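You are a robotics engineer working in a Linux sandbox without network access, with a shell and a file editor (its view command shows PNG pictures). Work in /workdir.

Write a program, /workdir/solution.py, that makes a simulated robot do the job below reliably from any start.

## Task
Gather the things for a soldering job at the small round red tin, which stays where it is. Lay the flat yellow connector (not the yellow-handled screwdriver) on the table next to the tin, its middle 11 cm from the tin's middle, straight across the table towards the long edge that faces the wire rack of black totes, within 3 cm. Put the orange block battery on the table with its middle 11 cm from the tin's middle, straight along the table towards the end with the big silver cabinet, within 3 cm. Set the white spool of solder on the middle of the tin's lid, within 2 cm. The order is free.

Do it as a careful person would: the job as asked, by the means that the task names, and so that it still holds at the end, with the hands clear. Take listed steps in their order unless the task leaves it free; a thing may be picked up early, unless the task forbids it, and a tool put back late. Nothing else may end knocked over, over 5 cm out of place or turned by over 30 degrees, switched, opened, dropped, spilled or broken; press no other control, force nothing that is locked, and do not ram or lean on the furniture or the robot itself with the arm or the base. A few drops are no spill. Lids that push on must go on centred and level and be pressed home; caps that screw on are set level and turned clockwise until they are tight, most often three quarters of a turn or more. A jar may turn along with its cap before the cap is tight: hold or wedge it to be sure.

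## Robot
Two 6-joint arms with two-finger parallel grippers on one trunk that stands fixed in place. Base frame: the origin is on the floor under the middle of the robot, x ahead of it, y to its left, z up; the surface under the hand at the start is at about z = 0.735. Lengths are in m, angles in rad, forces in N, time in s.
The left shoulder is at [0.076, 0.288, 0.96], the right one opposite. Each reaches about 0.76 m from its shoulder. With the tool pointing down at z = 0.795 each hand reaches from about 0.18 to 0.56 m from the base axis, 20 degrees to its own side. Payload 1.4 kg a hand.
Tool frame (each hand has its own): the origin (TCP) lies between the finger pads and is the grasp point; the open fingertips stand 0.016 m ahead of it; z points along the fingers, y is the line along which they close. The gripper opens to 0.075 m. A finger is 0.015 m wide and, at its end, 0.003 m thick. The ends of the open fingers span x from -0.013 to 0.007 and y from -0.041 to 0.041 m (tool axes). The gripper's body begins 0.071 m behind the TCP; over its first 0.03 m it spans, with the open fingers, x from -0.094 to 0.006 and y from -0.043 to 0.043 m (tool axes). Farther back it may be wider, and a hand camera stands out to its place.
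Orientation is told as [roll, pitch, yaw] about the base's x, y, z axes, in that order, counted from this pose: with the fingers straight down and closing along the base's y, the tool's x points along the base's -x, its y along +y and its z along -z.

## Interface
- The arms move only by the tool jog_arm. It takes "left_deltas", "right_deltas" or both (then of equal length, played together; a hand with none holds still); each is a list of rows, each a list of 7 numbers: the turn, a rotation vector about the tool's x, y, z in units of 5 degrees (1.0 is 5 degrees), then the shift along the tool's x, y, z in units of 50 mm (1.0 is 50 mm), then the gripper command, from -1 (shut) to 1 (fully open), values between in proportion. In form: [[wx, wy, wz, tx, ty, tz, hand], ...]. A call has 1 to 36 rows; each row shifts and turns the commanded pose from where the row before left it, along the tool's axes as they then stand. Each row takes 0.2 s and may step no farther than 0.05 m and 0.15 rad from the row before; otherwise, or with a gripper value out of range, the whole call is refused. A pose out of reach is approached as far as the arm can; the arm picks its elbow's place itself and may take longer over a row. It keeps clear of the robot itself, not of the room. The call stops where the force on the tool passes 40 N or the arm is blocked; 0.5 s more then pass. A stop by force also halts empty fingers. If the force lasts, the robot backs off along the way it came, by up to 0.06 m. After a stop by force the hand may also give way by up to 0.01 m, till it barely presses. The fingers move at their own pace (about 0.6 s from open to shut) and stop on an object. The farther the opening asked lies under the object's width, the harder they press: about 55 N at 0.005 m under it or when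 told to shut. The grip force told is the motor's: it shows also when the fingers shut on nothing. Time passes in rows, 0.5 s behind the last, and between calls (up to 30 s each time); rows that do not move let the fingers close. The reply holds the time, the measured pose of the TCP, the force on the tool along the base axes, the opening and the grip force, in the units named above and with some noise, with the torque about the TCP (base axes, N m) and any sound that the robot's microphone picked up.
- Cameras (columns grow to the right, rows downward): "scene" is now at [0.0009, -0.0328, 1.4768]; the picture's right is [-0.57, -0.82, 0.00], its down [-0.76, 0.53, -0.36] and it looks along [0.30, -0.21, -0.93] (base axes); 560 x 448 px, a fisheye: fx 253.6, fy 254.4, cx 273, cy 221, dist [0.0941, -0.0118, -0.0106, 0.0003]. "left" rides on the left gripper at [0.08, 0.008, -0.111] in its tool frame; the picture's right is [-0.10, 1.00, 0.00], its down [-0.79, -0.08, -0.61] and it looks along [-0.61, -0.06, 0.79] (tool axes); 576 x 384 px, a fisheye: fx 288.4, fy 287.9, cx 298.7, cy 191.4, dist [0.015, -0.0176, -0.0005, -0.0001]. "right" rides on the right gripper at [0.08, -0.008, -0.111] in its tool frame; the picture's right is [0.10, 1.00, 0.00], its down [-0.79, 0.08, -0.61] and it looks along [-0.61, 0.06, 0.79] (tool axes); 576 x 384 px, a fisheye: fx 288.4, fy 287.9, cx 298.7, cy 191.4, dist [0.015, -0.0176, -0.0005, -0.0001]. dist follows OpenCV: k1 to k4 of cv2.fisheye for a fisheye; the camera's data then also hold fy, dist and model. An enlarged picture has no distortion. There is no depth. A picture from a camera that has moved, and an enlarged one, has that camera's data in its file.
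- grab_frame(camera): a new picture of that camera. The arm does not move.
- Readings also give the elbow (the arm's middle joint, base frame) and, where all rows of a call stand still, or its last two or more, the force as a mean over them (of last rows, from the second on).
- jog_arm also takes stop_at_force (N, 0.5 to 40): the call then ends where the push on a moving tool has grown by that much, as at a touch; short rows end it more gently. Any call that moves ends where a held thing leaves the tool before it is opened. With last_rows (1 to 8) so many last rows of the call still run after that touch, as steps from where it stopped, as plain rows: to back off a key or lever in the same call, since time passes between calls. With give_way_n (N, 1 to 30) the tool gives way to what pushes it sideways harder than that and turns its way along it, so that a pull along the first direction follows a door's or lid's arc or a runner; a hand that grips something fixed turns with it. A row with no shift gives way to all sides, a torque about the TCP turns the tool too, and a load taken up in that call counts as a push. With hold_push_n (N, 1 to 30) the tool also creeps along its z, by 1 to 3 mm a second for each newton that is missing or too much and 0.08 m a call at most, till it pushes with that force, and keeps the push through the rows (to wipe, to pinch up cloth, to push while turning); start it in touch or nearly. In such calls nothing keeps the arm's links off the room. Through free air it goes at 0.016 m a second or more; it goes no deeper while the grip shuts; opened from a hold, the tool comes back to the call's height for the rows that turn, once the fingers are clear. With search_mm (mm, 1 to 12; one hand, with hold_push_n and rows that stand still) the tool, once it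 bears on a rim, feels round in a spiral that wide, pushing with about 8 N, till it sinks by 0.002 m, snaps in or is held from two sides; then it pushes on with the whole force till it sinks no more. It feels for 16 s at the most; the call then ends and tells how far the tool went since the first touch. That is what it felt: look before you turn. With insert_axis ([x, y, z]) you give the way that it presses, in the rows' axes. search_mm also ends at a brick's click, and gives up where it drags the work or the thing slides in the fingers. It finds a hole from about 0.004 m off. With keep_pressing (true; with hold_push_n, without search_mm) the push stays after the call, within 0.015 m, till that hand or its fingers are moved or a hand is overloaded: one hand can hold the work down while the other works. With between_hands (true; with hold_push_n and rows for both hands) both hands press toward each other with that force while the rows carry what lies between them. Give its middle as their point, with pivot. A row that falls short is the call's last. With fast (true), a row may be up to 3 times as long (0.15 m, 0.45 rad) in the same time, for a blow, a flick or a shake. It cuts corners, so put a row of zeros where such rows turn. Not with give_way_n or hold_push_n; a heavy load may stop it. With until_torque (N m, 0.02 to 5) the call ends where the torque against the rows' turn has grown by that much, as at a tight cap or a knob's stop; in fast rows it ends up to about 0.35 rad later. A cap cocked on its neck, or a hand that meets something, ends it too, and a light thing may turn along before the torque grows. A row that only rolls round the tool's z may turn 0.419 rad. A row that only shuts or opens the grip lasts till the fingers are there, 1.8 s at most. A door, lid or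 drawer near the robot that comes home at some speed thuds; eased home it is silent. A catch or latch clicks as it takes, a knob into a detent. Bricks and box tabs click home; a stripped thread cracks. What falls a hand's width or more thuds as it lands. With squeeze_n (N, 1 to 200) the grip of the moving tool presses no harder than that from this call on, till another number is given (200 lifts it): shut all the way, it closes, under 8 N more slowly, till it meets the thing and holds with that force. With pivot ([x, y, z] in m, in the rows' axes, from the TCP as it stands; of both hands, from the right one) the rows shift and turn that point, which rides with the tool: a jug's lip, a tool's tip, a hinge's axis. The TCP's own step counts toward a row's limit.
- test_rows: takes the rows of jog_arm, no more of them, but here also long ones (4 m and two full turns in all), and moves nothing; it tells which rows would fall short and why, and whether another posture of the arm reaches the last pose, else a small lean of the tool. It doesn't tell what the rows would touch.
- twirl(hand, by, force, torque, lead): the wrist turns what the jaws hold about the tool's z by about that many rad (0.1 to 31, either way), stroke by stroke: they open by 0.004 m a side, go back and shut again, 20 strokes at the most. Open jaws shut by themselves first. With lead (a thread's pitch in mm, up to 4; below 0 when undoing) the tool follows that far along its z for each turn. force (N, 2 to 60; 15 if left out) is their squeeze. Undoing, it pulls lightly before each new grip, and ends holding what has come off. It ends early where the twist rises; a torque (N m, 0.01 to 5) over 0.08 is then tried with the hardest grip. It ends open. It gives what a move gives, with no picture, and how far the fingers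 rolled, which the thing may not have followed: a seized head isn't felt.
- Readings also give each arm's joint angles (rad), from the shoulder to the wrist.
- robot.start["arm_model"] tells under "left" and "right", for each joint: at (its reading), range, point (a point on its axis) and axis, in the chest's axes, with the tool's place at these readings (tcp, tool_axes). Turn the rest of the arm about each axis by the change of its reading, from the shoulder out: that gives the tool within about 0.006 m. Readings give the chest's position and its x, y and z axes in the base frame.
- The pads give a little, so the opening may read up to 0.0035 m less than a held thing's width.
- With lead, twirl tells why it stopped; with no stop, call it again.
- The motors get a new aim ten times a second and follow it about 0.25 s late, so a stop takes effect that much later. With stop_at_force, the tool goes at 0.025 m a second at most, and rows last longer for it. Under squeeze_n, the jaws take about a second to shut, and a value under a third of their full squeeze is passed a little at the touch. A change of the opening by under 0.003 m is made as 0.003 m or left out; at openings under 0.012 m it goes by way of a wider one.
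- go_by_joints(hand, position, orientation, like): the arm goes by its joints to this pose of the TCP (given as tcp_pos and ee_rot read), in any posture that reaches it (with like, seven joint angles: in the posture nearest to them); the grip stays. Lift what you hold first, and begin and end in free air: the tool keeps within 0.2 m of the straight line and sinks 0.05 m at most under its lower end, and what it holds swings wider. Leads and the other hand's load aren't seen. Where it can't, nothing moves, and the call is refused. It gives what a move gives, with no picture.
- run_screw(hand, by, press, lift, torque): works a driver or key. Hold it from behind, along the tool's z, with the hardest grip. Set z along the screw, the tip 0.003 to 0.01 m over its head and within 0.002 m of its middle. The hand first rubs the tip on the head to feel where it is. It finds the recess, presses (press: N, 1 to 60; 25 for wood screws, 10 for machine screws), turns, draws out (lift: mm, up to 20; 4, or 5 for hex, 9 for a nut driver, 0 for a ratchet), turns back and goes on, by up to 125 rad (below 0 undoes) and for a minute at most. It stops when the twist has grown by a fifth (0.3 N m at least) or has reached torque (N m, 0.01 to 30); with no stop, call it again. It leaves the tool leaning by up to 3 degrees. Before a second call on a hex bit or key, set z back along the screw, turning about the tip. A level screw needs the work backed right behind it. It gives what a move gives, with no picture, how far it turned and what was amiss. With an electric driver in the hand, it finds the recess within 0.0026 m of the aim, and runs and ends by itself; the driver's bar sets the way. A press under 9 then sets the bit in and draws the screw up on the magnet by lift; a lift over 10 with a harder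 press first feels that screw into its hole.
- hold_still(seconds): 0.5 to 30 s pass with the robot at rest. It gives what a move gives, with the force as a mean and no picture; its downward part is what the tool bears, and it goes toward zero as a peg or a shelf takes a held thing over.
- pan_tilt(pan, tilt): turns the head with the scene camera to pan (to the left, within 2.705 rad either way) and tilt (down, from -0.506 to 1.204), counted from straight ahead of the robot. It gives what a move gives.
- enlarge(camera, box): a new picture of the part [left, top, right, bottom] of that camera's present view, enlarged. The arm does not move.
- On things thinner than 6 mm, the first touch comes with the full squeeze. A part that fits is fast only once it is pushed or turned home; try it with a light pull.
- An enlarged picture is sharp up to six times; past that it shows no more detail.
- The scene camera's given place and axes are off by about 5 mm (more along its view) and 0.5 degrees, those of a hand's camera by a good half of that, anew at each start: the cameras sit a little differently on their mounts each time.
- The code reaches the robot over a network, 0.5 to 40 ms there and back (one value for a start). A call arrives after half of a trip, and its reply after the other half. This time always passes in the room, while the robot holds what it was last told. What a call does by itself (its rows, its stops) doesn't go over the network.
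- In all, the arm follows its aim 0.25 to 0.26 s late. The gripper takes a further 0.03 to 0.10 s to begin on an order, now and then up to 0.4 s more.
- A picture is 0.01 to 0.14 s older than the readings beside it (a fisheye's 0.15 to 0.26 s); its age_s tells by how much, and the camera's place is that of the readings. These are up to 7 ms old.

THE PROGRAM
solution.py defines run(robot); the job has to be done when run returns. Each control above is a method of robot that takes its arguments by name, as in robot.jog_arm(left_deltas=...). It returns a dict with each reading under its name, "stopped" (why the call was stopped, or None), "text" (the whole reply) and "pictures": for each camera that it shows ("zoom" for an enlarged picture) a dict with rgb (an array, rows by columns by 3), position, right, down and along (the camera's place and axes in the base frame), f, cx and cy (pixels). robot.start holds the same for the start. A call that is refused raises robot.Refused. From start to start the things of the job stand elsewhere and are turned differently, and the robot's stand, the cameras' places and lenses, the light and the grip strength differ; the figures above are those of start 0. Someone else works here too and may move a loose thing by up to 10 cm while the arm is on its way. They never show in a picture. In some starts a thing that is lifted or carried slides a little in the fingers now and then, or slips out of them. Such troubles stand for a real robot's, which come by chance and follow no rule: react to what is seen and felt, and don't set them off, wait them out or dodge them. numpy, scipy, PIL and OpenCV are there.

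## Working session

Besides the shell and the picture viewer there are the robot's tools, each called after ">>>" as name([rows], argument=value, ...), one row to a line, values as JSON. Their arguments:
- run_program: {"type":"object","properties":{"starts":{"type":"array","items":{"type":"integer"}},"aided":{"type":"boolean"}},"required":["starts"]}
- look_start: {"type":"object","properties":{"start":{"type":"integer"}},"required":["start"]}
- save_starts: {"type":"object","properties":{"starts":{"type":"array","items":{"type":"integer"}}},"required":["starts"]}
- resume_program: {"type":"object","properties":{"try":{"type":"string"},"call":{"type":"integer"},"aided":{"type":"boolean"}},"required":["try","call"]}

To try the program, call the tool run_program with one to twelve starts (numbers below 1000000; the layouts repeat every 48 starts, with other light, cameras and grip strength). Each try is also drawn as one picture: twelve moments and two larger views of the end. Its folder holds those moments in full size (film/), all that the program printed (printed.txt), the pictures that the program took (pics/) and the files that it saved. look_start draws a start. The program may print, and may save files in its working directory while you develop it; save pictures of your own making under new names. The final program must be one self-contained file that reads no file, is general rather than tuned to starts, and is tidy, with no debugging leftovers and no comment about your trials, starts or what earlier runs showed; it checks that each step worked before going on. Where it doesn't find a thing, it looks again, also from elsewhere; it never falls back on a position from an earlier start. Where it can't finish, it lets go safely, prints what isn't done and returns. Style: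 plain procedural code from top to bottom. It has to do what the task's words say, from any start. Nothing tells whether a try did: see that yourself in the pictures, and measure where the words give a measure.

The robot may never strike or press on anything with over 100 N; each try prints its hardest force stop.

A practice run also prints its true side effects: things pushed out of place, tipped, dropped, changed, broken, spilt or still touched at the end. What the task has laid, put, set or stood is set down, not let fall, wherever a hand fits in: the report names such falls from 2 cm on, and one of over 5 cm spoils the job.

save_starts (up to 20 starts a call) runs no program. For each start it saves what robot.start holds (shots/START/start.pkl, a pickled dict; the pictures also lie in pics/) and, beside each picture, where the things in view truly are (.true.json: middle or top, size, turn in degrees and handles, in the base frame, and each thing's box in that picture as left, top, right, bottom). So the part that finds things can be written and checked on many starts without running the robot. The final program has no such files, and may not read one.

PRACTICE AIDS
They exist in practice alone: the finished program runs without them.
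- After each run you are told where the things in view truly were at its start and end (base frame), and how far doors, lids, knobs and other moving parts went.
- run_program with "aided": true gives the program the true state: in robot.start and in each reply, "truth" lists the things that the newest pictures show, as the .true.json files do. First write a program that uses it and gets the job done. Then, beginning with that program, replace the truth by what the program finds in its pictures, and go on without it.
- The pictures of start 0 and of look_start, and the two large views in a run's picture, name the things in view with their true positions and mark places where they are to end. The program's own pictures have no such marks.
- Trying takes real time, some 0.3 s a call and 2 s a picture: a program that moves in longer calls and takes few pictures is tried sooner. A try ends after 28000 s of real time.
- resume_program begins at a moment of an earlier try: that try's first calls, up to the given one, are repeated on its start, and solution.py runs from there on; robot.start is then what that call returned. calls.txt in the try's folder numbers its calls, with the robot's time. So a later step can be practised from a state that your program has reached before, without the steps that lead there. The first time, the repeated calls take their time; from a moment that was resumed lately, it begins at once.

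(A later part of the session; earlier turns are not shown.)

```bash
cd /workdir && for s in 337 339 348; do echo "=== $s"; cat runs/068_start$s/notes.txt | cut -c1-220 | head -120; done
```

```text
=== 337
[14] find scene tin [405.4 -57.4 764.5] yaw 1  0.97
[20] rack 0.8 [np.int64(5384), np.int64(0)]
[24] find scene spool [244.4 -21.8 750.5] yaw -3  1.0
[25] find scene tin [411.7 -59.8 764.5] yaw -4  0.99
[26] find scene battery [417.9 146.  759. ] yaw 8  1.0
[28] find scene connector [747.  38. 746.] yaw -14  1.0
[28]   off connector [225.3  96.3   0. ]
[28]   off battery [  4.7 315.8   0. ]
[28]   off spool [-167.3   38.   -59. ]
[40] warp [ 1.  -0.   7.1 -0.   1.  31.9 -0.  -0.   1. ]
[40] plan connector left cost 17.7 (place 1.1) [713.2  39.3 756.6] head -2 tilt 54 bank -14 pad [-25.2  -5.4   9.8] open 65 gaps [ 5.2 19.2  4.6] spare 6 -> [515.6 -25.9 761.5] head -78 tilt 50 bank -14
[40] plan battery right cost 0.8 (place 0.0) [410.8 145.1 764.7] head 8 tilt 33 bank 0 pad [0. 0. 2.] open 45 gaps [107.2 101.8  68.9] spare 35 -> [ 406.1 -171.   764.7] head 10 tilt 33 bank 0
[44]   saw battery (0.99, 'colour', array([-10.2,   3.3,   0.8,   4.2,  -0.4,   0. ,   2.1,  -0.7,   3.8]))
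[45]   saw tin (0.98, 'colour', array([-9.7,  6.2, -0.2,  4.5, -1.2, -2.7,  0. ,  0. ,  0. ]))
[45]   both 0.97 [-12.8   4.9   0.4   4.6  -0.9  -1.7   1.1  -0.3   2.3]
[45]   error [-12.8   4.9   0.4] [ 4.6 -0.9 -1.7]
[45] plan battery right cost 1.1 (place 0.0) [411.6 144.4 763.9] head 10 tilt 39 bank 0 pad [-0.  0.  2.] open 45 gaps [ 93.8 100.9  53.9] spare 35 -> [ 405.7 -171.1  763.9] head 10 tilt 39 bank 0
[45]    ease [-68.  -14.3  63.2] [ 2.1 18.5 -2.5] lead [ 0.9 -1.7 -4.4] [-1.5 -3.4 -1.2] 
[46]    ease [-1.8 -0.3  3.2] [ 0.7  0.3 -0.8] lead [ 2.  -2.2 -7.7] [ 0.1 -1.9  1.3] 
[48]   saw battery (1.0, 'colour', array([-0. ,  1.3,  0.9,  0.5, -0.1,  0.3, -0.1, -0.8, -1.2]))
[48]   error [-13.3   2.    2.2] [ 5.1 -0.9 -1.4]
[49]    ease [-0.8  1.8 38. ] [ 1.2 -0.1  0.7] lead [ 1.1 -2.5 -6.6] [-0.1 -0.2  1.6] 
[50]    ease [-0.  -0.3  3.6] [-0.1 -0.1  0.4] lead [ 0.9 -2.7 -8.5] [-0.1 -0.1  1.3] 
[52]   saw battery (1.0, 'whole', array([ 0.5, -0.3,  0.6, -0.2,  0.1, -0. , -0.1,  0.1,  0. ]))
[52]   error [-12.9   1.7   2.5] [ 4.9 -0.8 -1.5]
[52]    ease [ 0.6 -0.7 22.1] [-0.3  0.2  0.4] lead [ 0.9 -2.6 -8.4] [0.7 0.  1.7] 
[53]    ease [1.  0.2 3.7] [-0.2  0.   0.2] lead [-0.3 -3.  -8.7] [ 0.6 -0.2  2. ] 
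[53]    ease [ 1.   0.2 15.7] [-0.2  0.   0.2] lead [-0.3 -3.  -8.7] [ 0.6 -0.2  2. ] 
[54]    ease [-0.  -0.3  4.8] [-0.3  0.1  0.2] lead [-0.4 -2.9 -9.8] [0.3 0.2 1.5] 
[55]    ease [-0.2 -0.1 -1.2] [ 0.3  0.1 -0.3] lead [-0.2 -2.9 -8.6] [0.5 0.2 1.2] 
[55]   lowered [-0.2 -0.1 -1.2] height 13.341802827438798 spare 33.54912236936725 [0.5 0.2 1.2]
[56]   grip 0.0161 52.3
[59]   hold 0.91 [ 0.7 -2.  -3.1  0.2  0.7 -0.1]
[59]   hold 0.61 [ 0.4 -2.  -2.3 -0.1  0.3  0. ]
[59]   hold 0.69 [ 0.5 -1.5 -3.3 -0.1 -0.7 -0. ]
[59]   held at [413.1 135.3 778.3] yaw 8   0.91
[59]   placing 0.03 [ 407.6 -168.7  760.7] head 10 tilt 40 bank 0
[63]   saw tin (0.98, 'colour', array([-3. ,  0.7, -1.1,  0.6,  0.4,  0.3,  0. ,  0. ,  0. ]))
[63]   error [-8.  -0.9  6.8] [ 4.3 -3.  -1.2]
[65]   hold 0.96 [-0.2 -0.1  0.2  0.   0.4  0.2]
[65]   hold 0.58 [  5.4  -0.1 -12.3  -0.1  -2.    0.5]
[65]   hold -0.24 [  5.9 -12.3  -4.1  -1.4  -0.1  -0.3]
[65]   hold -0.24 [  6.  -12.4  -4.1  -1.4  -0.1  -0.3]
[65]   hold 0.81 [ 0.   0.5 -0.9  0.1 -0.7  0.1]
[65]   held at [ 407.5 -168.9  842.6] yaw 10   0.96
[65]   placing 0.03 [ 407.3 -168.7  760.7] head 10 tilt 40 bank -0
[65]    ease [-5.6  0.9 43.8] [ 0.2  2.  -0.4] lead [2.9 0.1 4.6] [ 3.   2.1 -1.1] 
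[66]    ease [2.4 1.  6.9] [ 0.6 -0.8  0.3] lead [ 0.9 -1.1 -1.5] [-0.3  2.3  1.6] 
[67]    ease [0.1 0.3 1.3] [ 0.1 -0.2  0.4] lead [ 1.3 -1.2 -1.5] [-0.5  0.2  1. ] 
[67]    ease [ 0.1  0.3 23.3] [ 0.1 -0.2  0.4] lead [ 1.3 -1.2 -1.5] [-0.5  0.2  1. ] 
[68]    ease [ 0.8 -0.1 -0.1] [ 0.2 -0.   0.1] lead [ 0.3 -1.2 -1.3] [-0.1  0.3  2.3] 
[69]    down [ 407.8 -168.1  777. ] lead [ 0.6 -1.8 -1.6] [0.8 1.7 2.3]
[70]    down [ 407.9 -168.3  774.8] lead [ 0.5 -1.6 -1.4] [-0.2  0.6  1.9]
[71]    down [ 408.1 -168.6  773.8] lead [ 0.3 -1.4 -2.4] [0.7 0.7 0.5]
[72]    down [ 408.2 -168.3  771.4] lead [ 0.2 -1.6 -2. ] [0.4 0.3 1.7]
[73]    down [ 406.9 -168.9  769.2] lead [ 1.5 -1.  -1.8] [-0.4  0.7  1.4]
[74]    down [ 406.7 -169.   766. ] lead [ 1.7 -0.9 -0.7] [0.1 0.3 0.9]
[75]    down [ 407.  -169.4  763.4] lead [ 1.4 -0.5 -0.1] [-1.1  0.7  2.9]
[76]    down [ 407.6 -169.3  762.3] lead [ 0.8 -0.7 -0.9] [-0.3  0.5  2. ]
[77]    down [ 407.3 -168.9  760.6] lead [ 1.1 -1.  -1.3] [-1.6  0.9  2.2]
[78]    down [ 408.7 -168.7  760.8] lead [-0.3 -1.3 -3.4] [-1.   1.1  2.3]
[79]    down [ 411.1 -167.9  761. ] lead [-2.8 -2.3 -5.4] [-0.7 -0.2  4.2]
[80]    down [ 412.8 -167.2  760.6] lead [-4.6 -3.1 -6.9] [-1.3 -0.7  5. ]
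[81]    down [ 413.1 -167.1  760.7] lead [-4.9 -3.2 -9. ] [-2.5 -0.4  5.4]
[82]   touch [6.1 1.3 0.2]
[91] find scene spool [244.4 -21.9 750.5] yaw 0  1.0
[92] find scene tin [411.7 -59.9 764.5] yaw -4  0.99
[93] find scene battery [ 422.3 -168.4  759. ] yaw 11  0.99
[94] find scene connector [747.2  38.1 746. ] yaw -14  1.0
[94]   off connector [225.4  96.5   0. ]
[94]   off battery [9.1 1.4 0. ]
[94]   off spool [-167.3   38.   -59. ]
[106] warp [ 1.  -0.   7.1  0.   1.  32.  -0.  -0.   1. ]
[106] plan connector left cost 16.1 (place 0.9) [713.4  39.5 756.6] head -2 tilt 54 bank -14 pad [-25.2  -5.4   9.8] open 65 gaps [ 7.4 17.7  4.6] spare 5 -> [504.9 -30.  761.5] head -58 tilt 50 bank -14
[109]   saw connector (0.99, 'colour', array([ 3.8, -5.9, -9.5, -0.1,  1.1, -2.1, -0.7,  2.4,  0.4]))
[109]   error [ 3.8 -5.9 -9.5] [-0.1  1.1 -2.1]
[109] plan connector left cost 11.7 (place 1.0) [719.   38.5 756.8] head 5 tilt 54 bank -14 pad [-18.6  -6.    9.9] open 66 gaps [17.2 18.8  4.8] spare 8 -> [509.8 -34.5 761.2] head -62 tilt 50 bank -14
[109]    ease [-90.7  16.7  38. ] [ 3.3 20.8 -9.1] lead [-0.6  0.7 -5.9] [-8.8  2.8 -0.6] 
[110]    ease [-0.6  2.4  2.9] [-0.3  0.3  0.2] lead [-0.5 -1.5 -7.8] [-5.8  2.3  1.7] 
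[112]   saw connector (1.0, 'colour', array([ 1.5,  4.9,  0.5,  0.8, -0.2,  0.2, -0.4, -1.3,  0. ]))
[112]   error [  6.8  -2.9 -10.1] [ 0.7  1.  -1.8]
[112] plan connector left cost 11.3 (place 1.0) [718.5  37.1 756.8] head 5 tilt 54 bank -14 pad [-18.6  -6.    9.9] open 66 gaps [18.7 19.4  4.8] spare 8 -> [509.8 -34.5 761.2] head -62 tilt 50 bank -14
[113]    ease [-0.8 10.1 37. ] [ 0.6 -0.1  0.6] lead [-1.3 -1.6 -6.5] [-7.5  4.4  1.2] 
[114]    ease [0.1 1.  2. ] [0.4 0.2 0.1] lead [-1.7 -2.4 -7. ] [-7.3  5.1  1.6] 
[116]   saw connector (1.0, 'colour', array([ 1.5, -0.1,  0.8,  0.6,  0.9,  0. , -0.3,  0.6, -0.2]))
[116]   error [ 8.3 -3.  -9.3] [ 1.4  1.9 -1.8]
[116]    ease [ 1.8  0.2 20.8] [1.  1.1 0.4] lead [-1.7 -2.4 -7. ] [-8.2  4.6  1.5] 
[117]    ease [-2.5  0.5 -9.5] [0.1 0.5 0.1] lead [ 0.2 -2.6  4.5] [ 3.2 -2.  -1.2] 
[118]    ease [-2.8  1.  -9.5] [0.3 0.6 0.1] lead [ 2.2 -3.4 11. ] [ 4.9 -1.7 -1.8] 
[119]    ease [-2.9  1.5 -8.6] [ 0.2  0.8 -0. ] lead [ 4.  -4.4 16.5] [-1.4 -0.2 -1.9] 
[120]    ease [ 0.7 -1.5  1.2] [-0.3 -0.  -0.1] lead [ 2.2 -2.5 12.7] [ 8.1 -2.1 -3. ] 
[121]   lowered [ 4.3 -3.8 12.5] height -2.42861286636753e-14 spare 12.751087847982067 [-7.   4.   3.5]
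[122]   grip 0.0 37.6
[122] SETBACK the connector is not in the fingers
[129] find scene spool [244.3 -21.9 750.5] yaw 2  1.0
[130] find scene tin [411.6 -60.  764.5] yaw -4  0.98
[131] find scene battery [ 422.1 -168.7  759. ] yaw 11  0.99
[132] find scene connector [750.1  25.7 746. ] yaw -3  1.0
[132]   off connector [228.5  84.3   0. ]
[132]   off battery [9.1 1.3 0. ]
[132]   off spool [-167.2   38.   -59. ]
[144] warp [ 1.  -0.   7.7 -0.   1.  32.  -0.  -0.   1. ]
[144] plan connector left cost 18.1 (place 1.1) [714.3  27.5 756.1] head -3 tilt 56 bank -14 pad [-27.8   0.    9.5] open 54 gaps [13.8 19.5  0. ] spare 4 -> [504.7 -27.9 761. ] head -60 tilt 52 bank -14
[147]   saw connector (0.99, 'colour', array([ 2.4, -8.4, -9.1,  0.7,  0.9, -1.8, -0.6,  2.2,  0.9]))
[147]   error [ 2.4 -8.4 -9.1] [ 0.7  0.9 -1.8]
[147] plan connector left cost 13.3 (place 0.9) [713.7  29.2 755.6] head -2 tilt 53 bank -14 pad [-27.8  -0.    8.5] open 54 gaps [14.2 22.6  7.8] spare 7 -> [499.7 -31.2 760.4] head -50 tilt 49 bank -14
[147]    ease [-86.4  11.6  39.2] [ 4.8 17.6 -2.5] lead [ 0.3  0.8 -7.5] [-6.8  2.6  0.3] 
[148]    ease [-2.3 -2.1  1.2] [-0.3  0.6  0.3] lead [ 1.9  3.2 -6.2] [-9.6  3.2  0.7] 
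[150]   saw connector (1.0, 'colour', array([ 3.8,  2.9,  0.9,  0.7,  0.7,  0. , -0.8, -0.1,  0.1]))
[150]   error [ 6.8 -7.4 -9. ] [ 1.3  1.6 -1.7]
[151]    ease [ 0.5  2.1 38.2] [0.4 1.  0.3] lead [-0.1  3.7 -7.3] [-8.6  3.7  0.6] 
[152]    ease [0.4 1.9 5.1] [0.1 0.1 0.2] lead [ -1.1   2.1 -10.1] [-2.   0.5  1.7] 
[153]    ease [0.  0.3 0.1] [ 0.  -0.2  0.1] lead [ -1.2   1.8 -10.2] [-1.2  0.2  2.1] 
[155]   saw connector (0.96, 'colour', array([ 1.8,  2.3,  0.9,  0.1,  0.7,  0.2, -0.4, -0.5, -0.1]))
[155]   error [ 8.7 -5.3 -8.2] [ 1.4  2.3 -1.6]
[155]    ease [ 2.3  3.  18.9] [0.2 0.6 0.4] lead [ -1.2   1.8 -10.1] [-1.   0.8  1.2] 
[156]    ease [1.7 2.  6.1] [-0.  0.  0.] lead [ -3.2  -0.  -11.1] [-0.1  0.2  2.7] 
[157]    ease [0.4 1.1 0.5] [ 0.  -0.1 -0. ] lead [ -3.8  -1.  -11.6] [1.1 0.6 1.1] 
[157]    ease [ 0.4  1.1 12.5] [ 0.  -0.1 -0. ] lead [ -3.8  -1.  -11.6] [1.1 0.6 1.1] 
[158]    ease [-1.6  0.4  4. ] [ 0.2  0.3 -0.1] lead [-2.4 -1.3 -9. ] [-3.4  1.5  1.7] 
=== 339
[14] find scene tin [411.7  -2.9 764.5] yaw 0  0.96
[20] rack 0.2 [np.int64(5063), np.int64(0)]
[25] find scene spool [279.  -78.7 750.5] yaw -0  1.0
[26] find scene tin [413.2  -2.2 764.5] yaw 4  0.98
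[28] find scene battery [371.8  70.  759. ] yaw 70  0.99
[30] find scene connector [731.6  93.  746. ] yaw -14  1.0
[30]   off connector [208.4  94.7   0. ]
[30]   off battery [-41.9 182.2   0. ]
[30]   off spool [-134.2  -76.5  -59. ]
[42] warp [ 1.  -0.   4.6 -0.   1.   7.3 -0.  -0.   1. ]
[42] plan connector left cost 6.2 (place 1.0) [708.2  94.  753.1] head -2 tilt 50 bank -7 pad [-15.1  -3.2   5.6] open 60 gaps [12.2 15.3 15. ] spare 11 -> [515.   19.6 757.4] head -68 tilt 46 bank -7
[42] plan battery left cost 0.8 (place 0.0) [365.2  72.4 765.1] head -20 tilt 30 bank 0 pad [0. 0. 2.] open 54 gaps [68.1 19.3 76.2] spare 232 -> [ 407.1 -109.8  765.1] head -20 tilt 30 bank 0
[46]   saw battery (1.0, 'colour', array([ 0.6, -6.1, -1.1, -0.7, -1.9, -0.5, -1.3,  1.8,  0.2]))
[47]   saw tin (1.0, 'colour', array([ 1.9, -8.2, -4.3, -1. , -2.4,  0. ,  0. ,  0. ,  0. ]))
[47]   both 1.0 [ 3.9 -8.9 -2.7 -0.5 -1.7 -0.3  0.4  0.   0.4]
[47]   error [ 3.9 -8.9 -2.7] [-0.5 -1.7 -0.3]
[47] plan battery left cost 0.9 (place 0.1) [365.6  72.4 765.1] head -20 tilt 30 bank 0 pad [0. 0. 2.] open 54 gaps [67.8 18.9 76.2] spare 232 -> [ 407.1 -109.8  765.1] head -20 tilt 30 bank 0
[47]    ease [-31.1   1.6  60.4] [ 3.2  9.2 -1.1] lead [-2.3  3.  -4.1] [-0.1  0.6  1.4] 
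[48]    ease [-3.1 -0.3 -0.8] [-0.1  0.7  0. ] lead [ 0.2  3.8 -3.7] [-1.  -0.5  2.5] 
[50]   saw battery (1.0, 'colour', array([-0.6,  0.6,  1.9, -0.2, -0.4, -0. ,  0.1, -0.1,  0.2]))
[51]   saw tin (1.0, 'colour', array([ 1.4,  0.2,  0.1, -0.2, -0. , -0.3,  0. ,  0. ,  0. ]))
[51]   both 1.0 [ 1.3 -0.1  0.7  0.1  0.2 -0.1  0.3 -0.1  0.3]
[51]   error [ 4.8 -8.9 -1. ] [-0.4 -1.5 -0.4]
[52]    ease [-1.1  0.6 35.2] [ 0.2  0.6 -0.2] lead [-0.7  2.9 -4. ] [-0.2  0.   1.6] 
[53]    ease [-1.   0.6  0.7] [-0.2  0.2  0.1] lead [-0.1  2.6 -4.6] [-0.6 -0.4  2.4] 
[55]   saw battery (1.0, 'colour', array([-0.4,  0.6,  0.7, -0.1, -0.3,  0. ,  0.1, -0.1, -0.1]))
[56]   saw tin (1.0, 'colour', array([ 0.3,  0.4,  0.2, -0.1,  0. ,  0. ,  0. ,  0. ,  0. ]))
[56]   both 1.0 [ 0.2  0.4  0.4 -0.1  0.   0.   0.1 -0.1  0. ]
[56]   error [ 5.  -8.5 -0.5] [-0.4 -1.5 -0.3]
[56]    ease [-0.9  1.1 19.1] [-0.2  0.2  0. ] lead [-0.1  2.6 -4.6] [-1.6 -0.4  1.2] 
[57]    ease [1.2 0.1 1. ] [-0.1 -0.1  0.1] lead [-1.5  2.7 -5.5] [-0.8 -0.4  1. ] 
[57]    ease [ 1.2  0.1 13. ] [-0.1 -0.1  0.1] lead [-1.5  2.7 -5.5] [-0.8 -0.4  1. ] 
[58]    ease [-0.8  0.8  0.2] [-0.1 -0.1  0. ] lead [-0.8  2.1 -5.2] [ 0.2 -0.4  1.7] 
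[58]   lowered [-0.8  0.8  0.2] height 13.70577136594009 spare 233.53070255881082 [ 0.2 -0.4  1.7]
[59]   grip 0.0252 54.7
[62]   hold 0.86 [-1.4  2.8  0.5 -0.3  0.   0. ]
[62]   hold 0.86 [-1.7  2.8  1.2 -0.4 -0.3  0.1]
[62]   hold 0.48 [-1.6 -3.4  1.  -0.6  0.1  0.1]
[62]   held at [369.5  77.4 786.4] yaw 71   0.86
[62]   placing 0.07 [ 403.9 -111.6  765. ] head -20 tilt 30 bank -0
[65]   saw tin (1.0, 'colour', array([-1.6,  0.4, -4.3,  0.9, -0.8,  0. ,  0. ,  0. ,  0. ]))
[65]   error [ 2.9 -9.2 -4.8] [ 0.1 -2.1 -0.3]
[67]   hold 0.88 [ 0.5 -0.3 -0.8 -0.  -0.7 -0. ]
[67]   hold 0.01 [-0.3 -0.4 -7.4 -0.3  0.4  0.3]
[67]   hold 0.1 [-0.3 -0.4  0.6 -0.1 -0.1  0.1]
[67]   hold 0.47 [ 2.3 -7.  -3.9  0.7 -2.5 -0.6]
[67]   held at [ 410.4 -109.9  846.9] yaw 70   0.88
[67]   placing 0.06 [ 404.8 -111.6  764.6] head -20 tilt 29 bank -0
[67]    ease [-3.4  2.3 47.7] [ 0.2 -1.1 -0.4] lead [ 0.9 -1.9 -1.6] [-3.   5.4 -1.5] 
[68]    ease [ 1.3 -3.3  5.8] [ 0.  -0.9  0.3] lead [-0.5  1.5 -7.5] [-0.2  0.8  1. ] 
[69]    ease [-0.8 -1.1 -1.9] [0.1 0.1 0.1] lead [ 0.4  2.3 -5. ] [-0.5 -0.9  1.2] 
[69]    ease [-0.8 -1.1 20.1] [0.1 0.1 0.1] lead [ 0.4  2.3 -5. ] [-0.5 -0.9  1.2] 
[70]    ease [ 0.9 -1.1  1.8] [-0.1  0.   0.2] lead [-0.7  3.6 -6.7] [-1.  -0.8  1.4] 
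[71]    down [ 405.3 -112.4  781.9] lead [-0.2  3.2 -6.2] [-1.  -0.7  0.9]
[72]    down [ 405.2 -112.2  780.3] lead [-0.1  3.  -6.6] [ 1.1 -1.1  1. ]
[73]    down [ 404.5 -111.7  778.2] lead [ 0.6  2.5 -6.5] [-0.3 -0.6  0.8]
[74]    down [ 404.8 -111.8  776.4] lead [ 0.3  2.6 -6.7] [0.2 0.  1.3]
[75]    down [ 404.2 -111.3  773.8] lead [ 0.9  2.1 -6.1] [-0.9  2.2  2. ]
[76]    down [ 404.5 -111.6  773.6] lead [ 0.6  2.4 -7.9] [-0.6  0.   2.4]
[77]    down [ 405.  -111.6  770.3] lead [ 0.1  2.4 -6.6] [-0.5 -0.9  1.5]
[78]    down [ 404.5 -111.   767.7] lead [ 0.6  1.9 -6. ] [-0.3  1.1  1.2]
[79]    down [ 404.4 -111.5  765. ] lead [ 0.7  2.3 -5.3] [-1.2  0.3  2. ]
[80]    down [ 404.9 -111.9  763.8] lead [ 0.2  2.7 -6.1] [-0.9  2.3  1.6]
[81]    down [ 405.8 -112.9  763.7] lead [-0.8  3.7 -8. ] [-3.4  4.   3.5]
[82]    down [ 406.1 -113.2  763.7] lead [ -1.1   4.  -10. ] [-2.6  1.4  2.3]
[83]    down [ 406.7 -113.9  763.6] lead [ -1.7   4.7 -11.8] [ 1.2 -2.2  4. ]
[84]    down [ 407.5 -114.7  763.4] lead [ -2.5   5.5 -13.6] [ 0.4 -1.3  3. ]
[85]   touch [ 2.8 -2.9 -0.9]
[94] find scene spool [279.  -78.8 750.5] yaw -1  1.0
[95] find scene tin [413.1  -2.2 764.5] yaw 6  0.98
[96] find scene battery [ 417.6 -116.   759. ] yaw 70  0.97
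[97] find scene connector [731.6  93.  746. ] yaw -14  1.0
[97]   off connector [208.5  94.7  -0. ]
[97]   off battery [ 4.  -3.8  0. ]
[97]   off spool [-134.1  -76.6  -59. ]
[109] warp [ 1.  -0.   4.3 -0.   1.   7.2 -0.  -0.   1. ]
[109] plan connector left cost 6.2 (place 1.0) [708.2  94.  753.1] head -2 tilt 50 bank -7 pad [-15.1  -3.2   5.6] open 60 gaps [12.2 15.5 15. ] spare 11 -> [514.9  19.6 757.4] head -68 tilt 45 bank -7
[112]   saw connector (1.0, 'colour', array([ 6.1, -0.6,  5.6, -1.2,  0.6,  0.1, -1.2,  0.7, -0.3]))
[112]   error [ 7.5 -6.  -0. ] [ 0.1 -1.1 -0.2]
[112] plan connector left cost 6.0 (place 1.0) [707.1  94.8 753.4] head -2 tilt 48 bank -7 pad [-15.1  -3.2   5.7] open 60 gaps [12.8 16.  18.9] spare 12 -> [511.4  17.8 757.6] head -58 tilt 44 bank -7
[112]    ease [-85.   14.8  59.9] [ 1.1 16.9 -0.1] lead [-1.7  1.8 -7.8] [-0.6  0.2  2.1] 
[113]    ease [-2.1 -0.3  3.1] [-0.4  0.7  0.2] lead [-0.2  2.4 -8.1] [-1.2  0.   0.9] 
[115]   saw connector (1.0, 'colour', array([ 0.2,  0.4,  0.1, -0.1,  0.1, -0. , -0. , -0.1,  0.1]))
[115]   error [ 6.9 -5.9  1. ] [ 0.  -1.  -0.2]
[116]    ease [-2.2  0.6 35.7] [-0.3  0.9  0.1] lead [ 0.1  2.1 -5.6] [-7.4  1.5  0.2] 
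[117]    ease [ 1.7 -0.7  5.7] [-0.  -0.2  0.2] lead [ -1.9   2.9 -10.7] [-1.6  0.7  2.6] 
[118]    ease [-0.3  1.  -2.9] [ 0.  -0.   0.3] lead [-1.9  1.9 -7.8] [ 1.7 -0.1  1.5] 
[120]   saw connector (1.0, 'colour', array([-1.4,  0.9,  0.1, -0.2, -1.1,  0.1,  0.2, -0.5, -0. ]))
[120]   error [ 5.5 -5.   1.1] [-0.2 -2.1 -0.1]
[120]    ease [-1.9  2.4 15.1] [-0.1 -1.1  0.5] lead [-1.8  1.9 -7.7] [1.1 0.1 1.6] 
[121]    ease [-0.6  1.5  1.6] [ 0.1 -0.3 -0.2] lead [-1.1  0.4 -6.6] [-8.2  3.2  1. ] 
[122]   lowered [-1.5  0.7 -1.3] height -3.165870343657673e-14 spare 7.279136069537895 [-3.1  0.6  3.1]
[123]   grip 0.0252 54.6
[126]   hold 0.67 [ -4.6   4.9   0.6  -3.5  -0.5 -12.2]
[126]   hold 0.59 [-1.8  3.3 -4.  -0.6  0.6 -7. ]
[126]   hold 0.64 [-3.3  4.3 -1.6 -1.1  0.1 -8.3]
[126]   hold 0.68 [ 2.   5.1 -5.6  4.5 12.4 -4.2]
[126]   hold 0.6 [ -3.4   3.2   0.9  -4.8  -1.9 -13.8]
[126]   hold 0.61 [ -3.    3.2   0.3  -4.6  -1.7 -13. ]
[126]   hold 0.6 [ -3.4   3.2   1.   -4.8  -1.9 -13.3]
[126]   hold 0.51 [ 4.4  5.7 -7.9  2.1 13.6 -7.2]
[126]   held at [717.9  98.8 755.3] yaw -17   0.68
[126]   placing 2.3 [514.8  14.8 757. ] head -67 tilt 52 bank -1
[130]   saw tin (0.99, 'colour', array([-3.6, -3.5,  2.6,  0.1,  0.8, -0.2,  0. ,  0. ,  0. ]))
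[130]   error [ 1.5 -8.1  0.4] [-0.  -1.3 -0.4]
[132]   hold -0.02 [12.4 -0.5  5.  -8.3 -6.9 -5.2]
[132]   hold -0.01 [12.2 -1.7  2.5 -3.8 -3.9 -3.3]
[132]   hold 0.01 [ 15.6  -1.4   6.7  -2.9 -11.6  -3.1]
[132]   hold -0.1 [10.3  2.   3.  -4.3 29.5  3.9]
[132]   hold -0.06 [ 11.2   0.3   3.8 -10.   -4.5  -6.3]
[132]   hold -0.03 [10.9 -0.1  4.3 -1.  -3.9 -2. ]
[132]   hold -0.01 [ 15.7  -1.2   5.1  -2.7 -10.5  -3.6]
[132]   hold -0.12 [12.1  2.2  3.1 -3.9 24.5  3.7]
[132]   held at [519.   -1.3 834.2] yaw -80   0.4
[132]   placing 1.78 [514.8  14.8 757. ] head -67 tilt 52 bank -1
[132]    ease [-4.1  0.3 43.4] [0.8 2.1 0.7] lead [ 0.7 -3.7  8.4] [ 4.2 -1.6 -1.4] 
[133]    ease [ 2.3 -3.6 14. ] [-0.6 -1.7 -0.4] lead [-1.2 -0.4 -5.4] [-0.5  0.7  1.6] 
[134]    ease [ 0.4 -1.5  6.6] [-0.4 -0.8 -0.4] lead [-0.3 -0.9 -3.9] [-2.5  1.4  1.3] 
[135]    ease [ 0.9 -1.9  5.7] [-0.5 -0.9 -0.4] lead [-1.2  0.9 -8.9] [-3.6  0.4  1.9] 
[136]    ease [ 1.8 -2.   5.6] [-0.5 -0.9 -0.2] lead [ -3.1   2.9 -14.3] [-3.1  1.2  2.9] 
=== 348
[15] find scene tin [415.9 -43.7 764.5] yaw 7  0.98
[21] rack 179.5 [np.int64(0), np.int64(5470)]
[25] find scene spool [279.9 -69.3 750.5] yaw 1  1.0
[26] find scene tin [411.4 -42.8 764.5] yaw 1  0.96
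[28] find scene battery [529.8  46.4 759. ] yaw -18  0.98
[30] find scene connector [715.4  11.5 746. ] yaw -14  0.92
[30]   off connector [194.   55.3   0. ]
[30]   off battery [119.4 199.2   0. ]
[30]   off spool [-131.6  -26.5  -59. ]
[42] warp [ 1.   0.   6.  -0.   1.  -6.7 -0.   0.   1. ]
[42] plan connector left cost 15.0 (place 1.6) [692.9  20.3 757.2] head -20 tilt 52 bank -21 pad [-16.1   1.7  10.2] open 46 gaps [9.6 5.9 7.2] spare 10 -> [500.9 -32.6 761.2] head -26 tilt 49 bank -21
[42] plan battery left cost 0.7 (place 0.1) [523.2  48.6 765.1] head -18 tilt 30 bank 0 pad [0. 0. 2.] open 45 gaps [65.2 39.8 76.2] spare 88 -> [ 403.9 -150.4  765.1] head -20 tilt 30 bank 0
[45]   saw battery (1.0, 'whole', array([ 2.4, 10.1,  4.1,  0.5, -0.3,  0.2, -0.4, -1.1,  1.1]))
[46]   saw tin (1.0, 'colour', array([ 3.7, 13.3,  1.5, -0.2,  0.1, -1.2,  0. ,  0. ,  0. ]))
[46]   both 1.0 [ 3.4 11.3  2.9  0.6  0.  -1.1 -1.6 -0.1 -0.4]
[46]   error [ 3.4 11.3  2.9] [ 0.6  0.  -1.1]
[46] plan battery left cost 1.0 (place 0.1) [521.6  48.5 765.1] head -19 tilt 30 bank 0 pad [0. 0. 2.] open 45 gaps [64.3 41.1 76.2] spare 89 -> [ 403.9 -150.4  765.1] head -20 tilt 30 bank 0
[46]    ease [-31.9  22.9  65.8] [ 4.3 11.2 -1.2] lead [-0.4  0.8 -3.9] [-5.3  3.3 -0.5] 
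[47]    ease [1.6 0.7 2.1] [-0.4  0.3  0.3] lead [-2.3  0.3 -6.6] [ 0.1 -0.2  1.8] 
[49]   saw battery (1.0, 'colour', array([ 0.1,  3.8, -0.1,  0.2, -0.1,  0.3,  0.1, -0.8, -1.5]))
[50]   saw tin (1.0, 'colour', array([ 2. ,  3.7, -1.8, -0.5,  0.2, -0.5,  0. ,  0. ,  0. ]))
[50]   both 1.0 [ 0.9  3.9 -0.5  0.1  0.   0.1  0.3 -0.6 -1.8]
[50]   error [ 4.1 14.3  2.3] [ 0.8  0.1 -1. ]
[51]    ease [ 0.7  5.8 34.1] [-0.2  0.5  2.5] lead [-0.9 -0.5 -4.1] [-2.   1.4  0.4] 
[52]    ease [2.4 0.3 3.3] [ 0.1 -0.3  0.7] lead [-3.5 -0.7 -7.4] [0.3 0.3 2.1] 
[53]    ease [ 0.  -0.1 -0.5] [ 0.4 -0.3 -0.4] lead [-3.6 -0.6 -6.9] [-0.6  1.   0.8] 
[55]   saw battery (1.0, 'colour', array([ 0.3,  0.3,  0.1, -0. , -0. ,  0. , -0.1, -0.1, -0.1]))
[56]   saw tin (1.0, 'colour', array([ 0.6,  0. , -0.5,  0.2,  0.3,  0.1,  0. ,  0. ,  0. ]))
[56]   both 1.0 [ 0.7 -0.  -0.4  0.2  0.2  0.  -0.3 -0.1 -1. ]
[56]   error [ 4.7 14.3  1.9] [ 1.   0.3 -1. ]
[56]    ease [ 1.  -0.1 17. ] [ 0.6 -0.   0.5] lead [-3.6 -0.6 -6.8] [-0.5  0.9  1.9] 
[57]    ease [-0.6 -0.6  1.8] [-0.3  0.3  0.3] lead [-3.2  0.2 -6.8] [-0.5 -0.5  1.1] 
[57]    ease [-0.6 -0.6 13.8] [-0.3  0.3  0.3] lead [-3.2  0.2 -6.8] [-0.5 -0.5  1.1] 
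[58]    ease [-1.9  0.1  2. ] [ 0.1  0.  -0.3] lead [-1.5  0.2 -7. ] [-2.2  0.8  1.4] 
[58]   lowered [-1.9  0.1  2. ] height 13.70577136594009 spare 89.93210702776194 [-2.2  0.8  1.4]
[59]   grip 0.0161 55.2
[62]   hold 0.82 [ 0.4 -3.1  0.4  0.9  0.4  1. ]
[62]   hold 0.44 [ 2.2 -2.4 -3.7  1.1 -0.2  0.2]
[62]   hold 0.44 [ 3.7 -2.  -7.5  1.4  0.8  0.2]
[62]   hold 0.54 [ 4.  -2.7 -8.1  0.6  0.2  1. ]
[62]   held at [520.1  45.8 780.4] yaw -23   0.82
[62]   placing 0.1 [ 404.4 -145.9  767.5] head -29 tilt 30 bank 0
[64]   unseen tin hidden
[66]   hold 0.86 [ 0.3 -0.1 -0.   0.8  0.1  1.1]
[66]   hold 0.29 [ 0.2 -0.2  0.4  0.2 -0.1  0.5]
[66]   hold 0.02 [ 1.7 -0.  -3.3  0.1 -0.   0.1]
[66]   hold 0.27 [  9.1  -0.  -20.   -1.   -0.   -0.3]
[66]   held at [ 410.8 -150.6  850.7] yaw -30   0.86
[66]   placing 0.04 [ 404.7 -145.9  767.6] head -29 tilt 30 bank 0
[66]    ease [ 0.4  2.1 51.8] [-0.1  0.3 -0.2] lead [-0.7 -2.1 -1.9] [-3.2  6.1 -1.3] 
[67]    ease [ 0.3 -1.7  5.1] [-0.2  0.2 -0.2] lead [-1.1 -0.4 -7.1] [ 0.3 -0.9  1.5] 
[68]    ease [ 0.1 -0.3 -1.3] [-0.2 -0.1 -0. ] lead [-1.2 -0.  -5.7] [-0.3  0.2  1.1] 
[68]    ease [ 0.1 -0.3 20.7] [-0.2 -0.1 -0. ] lead [-1.2 -0.  -5.7] [-0.3  0.2  1.1] 
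[69]    ease [-0.6  0.4  0.5] [0.3 0.  0.3] lead [-0.7 -0.2 -5.5] [-0.1  0.6  0.5] 
[70]    down [ 404.1 -144.7  784.2] lead [-0.6 -1.  -5.6] [ 1.1 -0.9 -0.2]
[71]    down [ 404.2 -145.3  783.1] lead [-0.7 -0.4 -6.5] [-0.3  1.1  0.9]
[72]    down [ 404.2 -145.2  782.2] lead [-0.7 -0.5 -7.6] [ 0.1 -0.2  1.8]
[73]    down [ 403.8 -144.7  778. ] lead [-0.3 -1.  -5.4] [ 1.5 -0.6  0.7]
[74]    down [ 404.4 -143.7  776.2] lead [-0.9 -2.  -5.6] [ 2.3 -5.  -0.1]
[75]    down [ 404.2 -145.5  775.5] lead [-0.7 -0.2 -6.9] [0.5 0.1 1.6]
[76]    down [ 404.3 -145.8  773.8] lead [-0.8  0.1 -7.2] [-0.6  2.3  2.6]
[77]    down [ 404.9 -145.6  771.9] lead [-1.4 -0.1 -7.3] [-0.3 -0.1  0.9]
[78]    down [ 405.3 -145.8  771.5] lead [-1.8  0.1 -8.9] [-1.9  2.4  1.7]
[79]    down [ 405.7 -146.9  771.6] lead [ -2.3   1.2 -11. ] [ 1.5 -2.4  2.7]
[80]    down [ 405.7 -147.2  771.4] lead [ -2.2   1.5 -12.8] [-0.2 -0.2  2. ]
[81]    down [ 405.9 -147.5  771.2] lead [ -2.5   1.8 -14.6] [-1.9  1.4  3.4]
[82]   touch [ 1.2 -1.7  4.1]
[91] find scene spool [279.7 -69.4 750.5] yaw 2  1.0
[92] find scene tin [411.3 -42.7 764.5] yaw 1  0.97
[93] find scene battery [ 411.4 -152.   759. ] yaw -27  1.0
[94] find scene connector [715.2  11.7 746. ] yaw -14  0.93
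[94]   off connector [193.9  55.4   0. ]
[94]   off battery [1.  0.7 0. ]
[94]   off spool [-131.6  -26.7  -59. ]
[106] warp [ 1.   0.   6.6 -0.   1.  -6.4 -0.   0.   1. ]
[106] plan connector left cost 12.2 (place 0.7) [692.7  20.3 756. ] head -20 tilt 52 bank -14 pad [-16.1   1.7   8.9] open 57 gaps [5.6 5.  8.2] spare 10 -> [508.8 -23.9 760.1] head -56 tilt 49 bank -14
[109]   saw connector (1.0, 'colour', array([ 2.9,  6.4,  0.8,  1.3, -0.1,  0.9, -0.6, -1.3,  2.2]))
[109]   error [2.9 6.4 0.8] [ 1.3 -0.1  0.9]
[109] plan connector left cost 12.0 (place 0.7) [691.8  18.1 756.2] head -18 tilt 51 bank -14 pad [-16.1   1.7   8.9] open 57 gaps [ 5.4  5.6 12. ] spare 8 -> [508.8 -23.9 760.4] head -56 tilt 47 bank -14
[109]    ease [-72.6  50.9  50.3] [10.5 15.3 -0.9] lead [-1.3  0.5 -6.7] [-7.6  2.2 -0.3] 
[110]    ease [-0.8  3.7  0.7] [0.5 0.7 0.4] lead [-1.  -3.  -5.7] [-7.4  3.4  1.3] 
[112]   saw connector (1.0, 'colour', array([ 0.9,  6.6, -0.7,  0.7,  0.5,  0.3, -0.2, -1.4,  0.1]))
[112]   error [ 4.2 12.6 -0.3] [1.9 0.3 1.2]
[112] plan connector left cost 12.1 (place 0.7) [690.5  14.6 759. ] head -12 tilt 50 bank -21 pad [-16.7  -0.   11.6] open 54 gaps [11.3  9.4 15.9] spare 10 -> [503.9 -27.6 763. ] head -40 tilt 46 bank -21
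[113]    ease [ 0.6 13.3 34.2] [ 7.1 -2.3 -5.2] lead [-3.  -1.3 -7.7] [0.6 0.2 1.2] 
[114]    ease [-1.7  0.4  2.4] [ 0.1 -0.2 -0.1] lead [-2.  -1.3 -7.4] [1.5 0.2 0.4] 
[116]   saw connector (1.0, 'colour', array([-1.3,  1.3, -1.6, -0.3, -0.5,  0.1,  0.3, -0.2, -0.3]))
[116]   error [ 3.1 13.8 -1.9] [ 1.7 -0.2  1.2]
[116]    ease [-3.4  1.8 18.8] [-0.2 -0.7  0.2] lead [-1.9 -1.3 -7.3] [ 1.9 -0.5  1.4] 
[117]    ease [ 0.4 -0.2  4.2] [-0.1 -0.4  0.3] lead [-2.5 -1.  -9.1] [-6.2  2.3  2. ] 
[118]    ease [-0.3  0.2 -2.8] [-0.1  0.1  0. ] lead [-2.3 -1.2 -6.4] [-8.2  2.9  1.2] 
[119]   lowered [ 4.  -1.4  4.1] height -8.673617379884035e-15 spare 5.910964410464681 [-2.3  0.3  4.3]
[120] STOP left stopped in row 1 (left hand): the force on the tool passed its limit at 40 N (the readings are from after the stop); the commanded pose is now the measured one [-6.1  3.   0.5] [-10.7   0.5 -26.3]
[121] SETBACK stopped in row 1 (left hand): the force on the tool passed its limit at 40 N (the readings are from after the stop); the commanded pose is now the measured one
[122]    ease [-13.8   7.5  45.4] [0.6 1.1 0.3] lead [ 3.  -3.  14.4] [-4.4  1.6 -1.6] 
[123]    ease [ 5.5 -1.8 19.5] [-0.4 -1.3 -0.1] lead [-2.2 -1.4 -4.9] [ 2.6 -1.2 -0.2] 
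[124]    ease [-0.8  0.7 -0.7] [0.2 0.5 0. ] lead [ 2.3 -3.3  9. ] [ 6.  -1.8 -0.8] 
[125]    down [692.5  14.5 790.5] lead [ 2.2 -3.3  8.9] [ 7.2 -2.6 -1.8]
[126]    down [692.9  14.3 790.6] lead [ 1.8 -3.2  6.8] [ 5.8 -2.  -0.9]
[127]    down [694.6  13.3 795. ] lead [ 0.1 -2.2  0.4] [ 8.6 -3.6 -0.9]
[128]    down [693.7  13.8 791.1] lead [ 1.  -2.7  2.3] [ 3.5 -1.2 -0.1]
[129]    down [693.9  13.8 791.2] lead [ 0.8 -2.7  0.2] [-0.2 -0.4  0.1]
[130]    down [693.9  13.7 791.1] lead [ 0.8 -2.6 -1.7] [-4.7  2.3  0.6]
[131]    down [693.8  13.6 789.6] lead [ 0.9 -2.5 -2.2] [-7.5  3.9  1.2]
[132]    down [694.4  13.2 788.9] lead [ 0.3 -2.1 -3.5] [-6.   2.7  1.2]
[133]    down [695.5  13.3 787.3] lead [-0.8 -2.2 -3.9] [ 3.4  0.  -1.4]
[134]    down [695.6  12.8 787.2] lead [-0.9 -1.7 -5.8] [-1.3  0.6  2. ]
[135]    down [695.2  12.9 783.4] lead [-0.5 -1.8 -4. ] [-9.   4.1  2.9]
[136]    down [695.1  12.8 782.1] lead [-0.4 -1.7 -4.7] [-4.6  1.9  2.4]
[137]    down [694.7  12.7 779.3] lead [ 0.  -1.6 -3.9] [-4.4  2.4  1.6]
[138]    down [694.4  13.  775. ] lead [ 0.3 -1.9 -1.6] [-8.5  4.2  2.1]
[139]    down [695.7  12.9 776.2] lead [-1.  -1.8 -4.8] [-2.8  0.8  1.9]
[140]    down [695.8  12.8 775.5] lead [-1.1 -1.7 -6.1] [-2.7  0.4  1.9]
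[141]    down [694.6  13.3 770.9] lead [ 0.1 -2.2 -3.5] [-5.3  1.8  1. ]
[142]    down [695.   13.2 769.6] lead [-0.3 -2.1 -4.2] [-7.3  3.6  2.5]
[143]    down [696.3  12.7 768.9] lead [-1.6 -1.6 -5.5] [-8.1  4.1  3.3]
[144]    down [697.4  13.5 769.5] lead [-2.7 -2.4 -8.1] [ 5.4 -1.4 -0.6]
[145]    down [698.1  11.9 768.5] lead [-3.4 -0.8 -9.1] [-11.7   4.8   3.8]
[146]    down [698.3  12.  768.8] lead [ -3.6  -0.9 -11.4] [-4.7  1.7  1.7]
[155] find scene spool [279.8 -69.4 750.5] yaw -2  1.0
```

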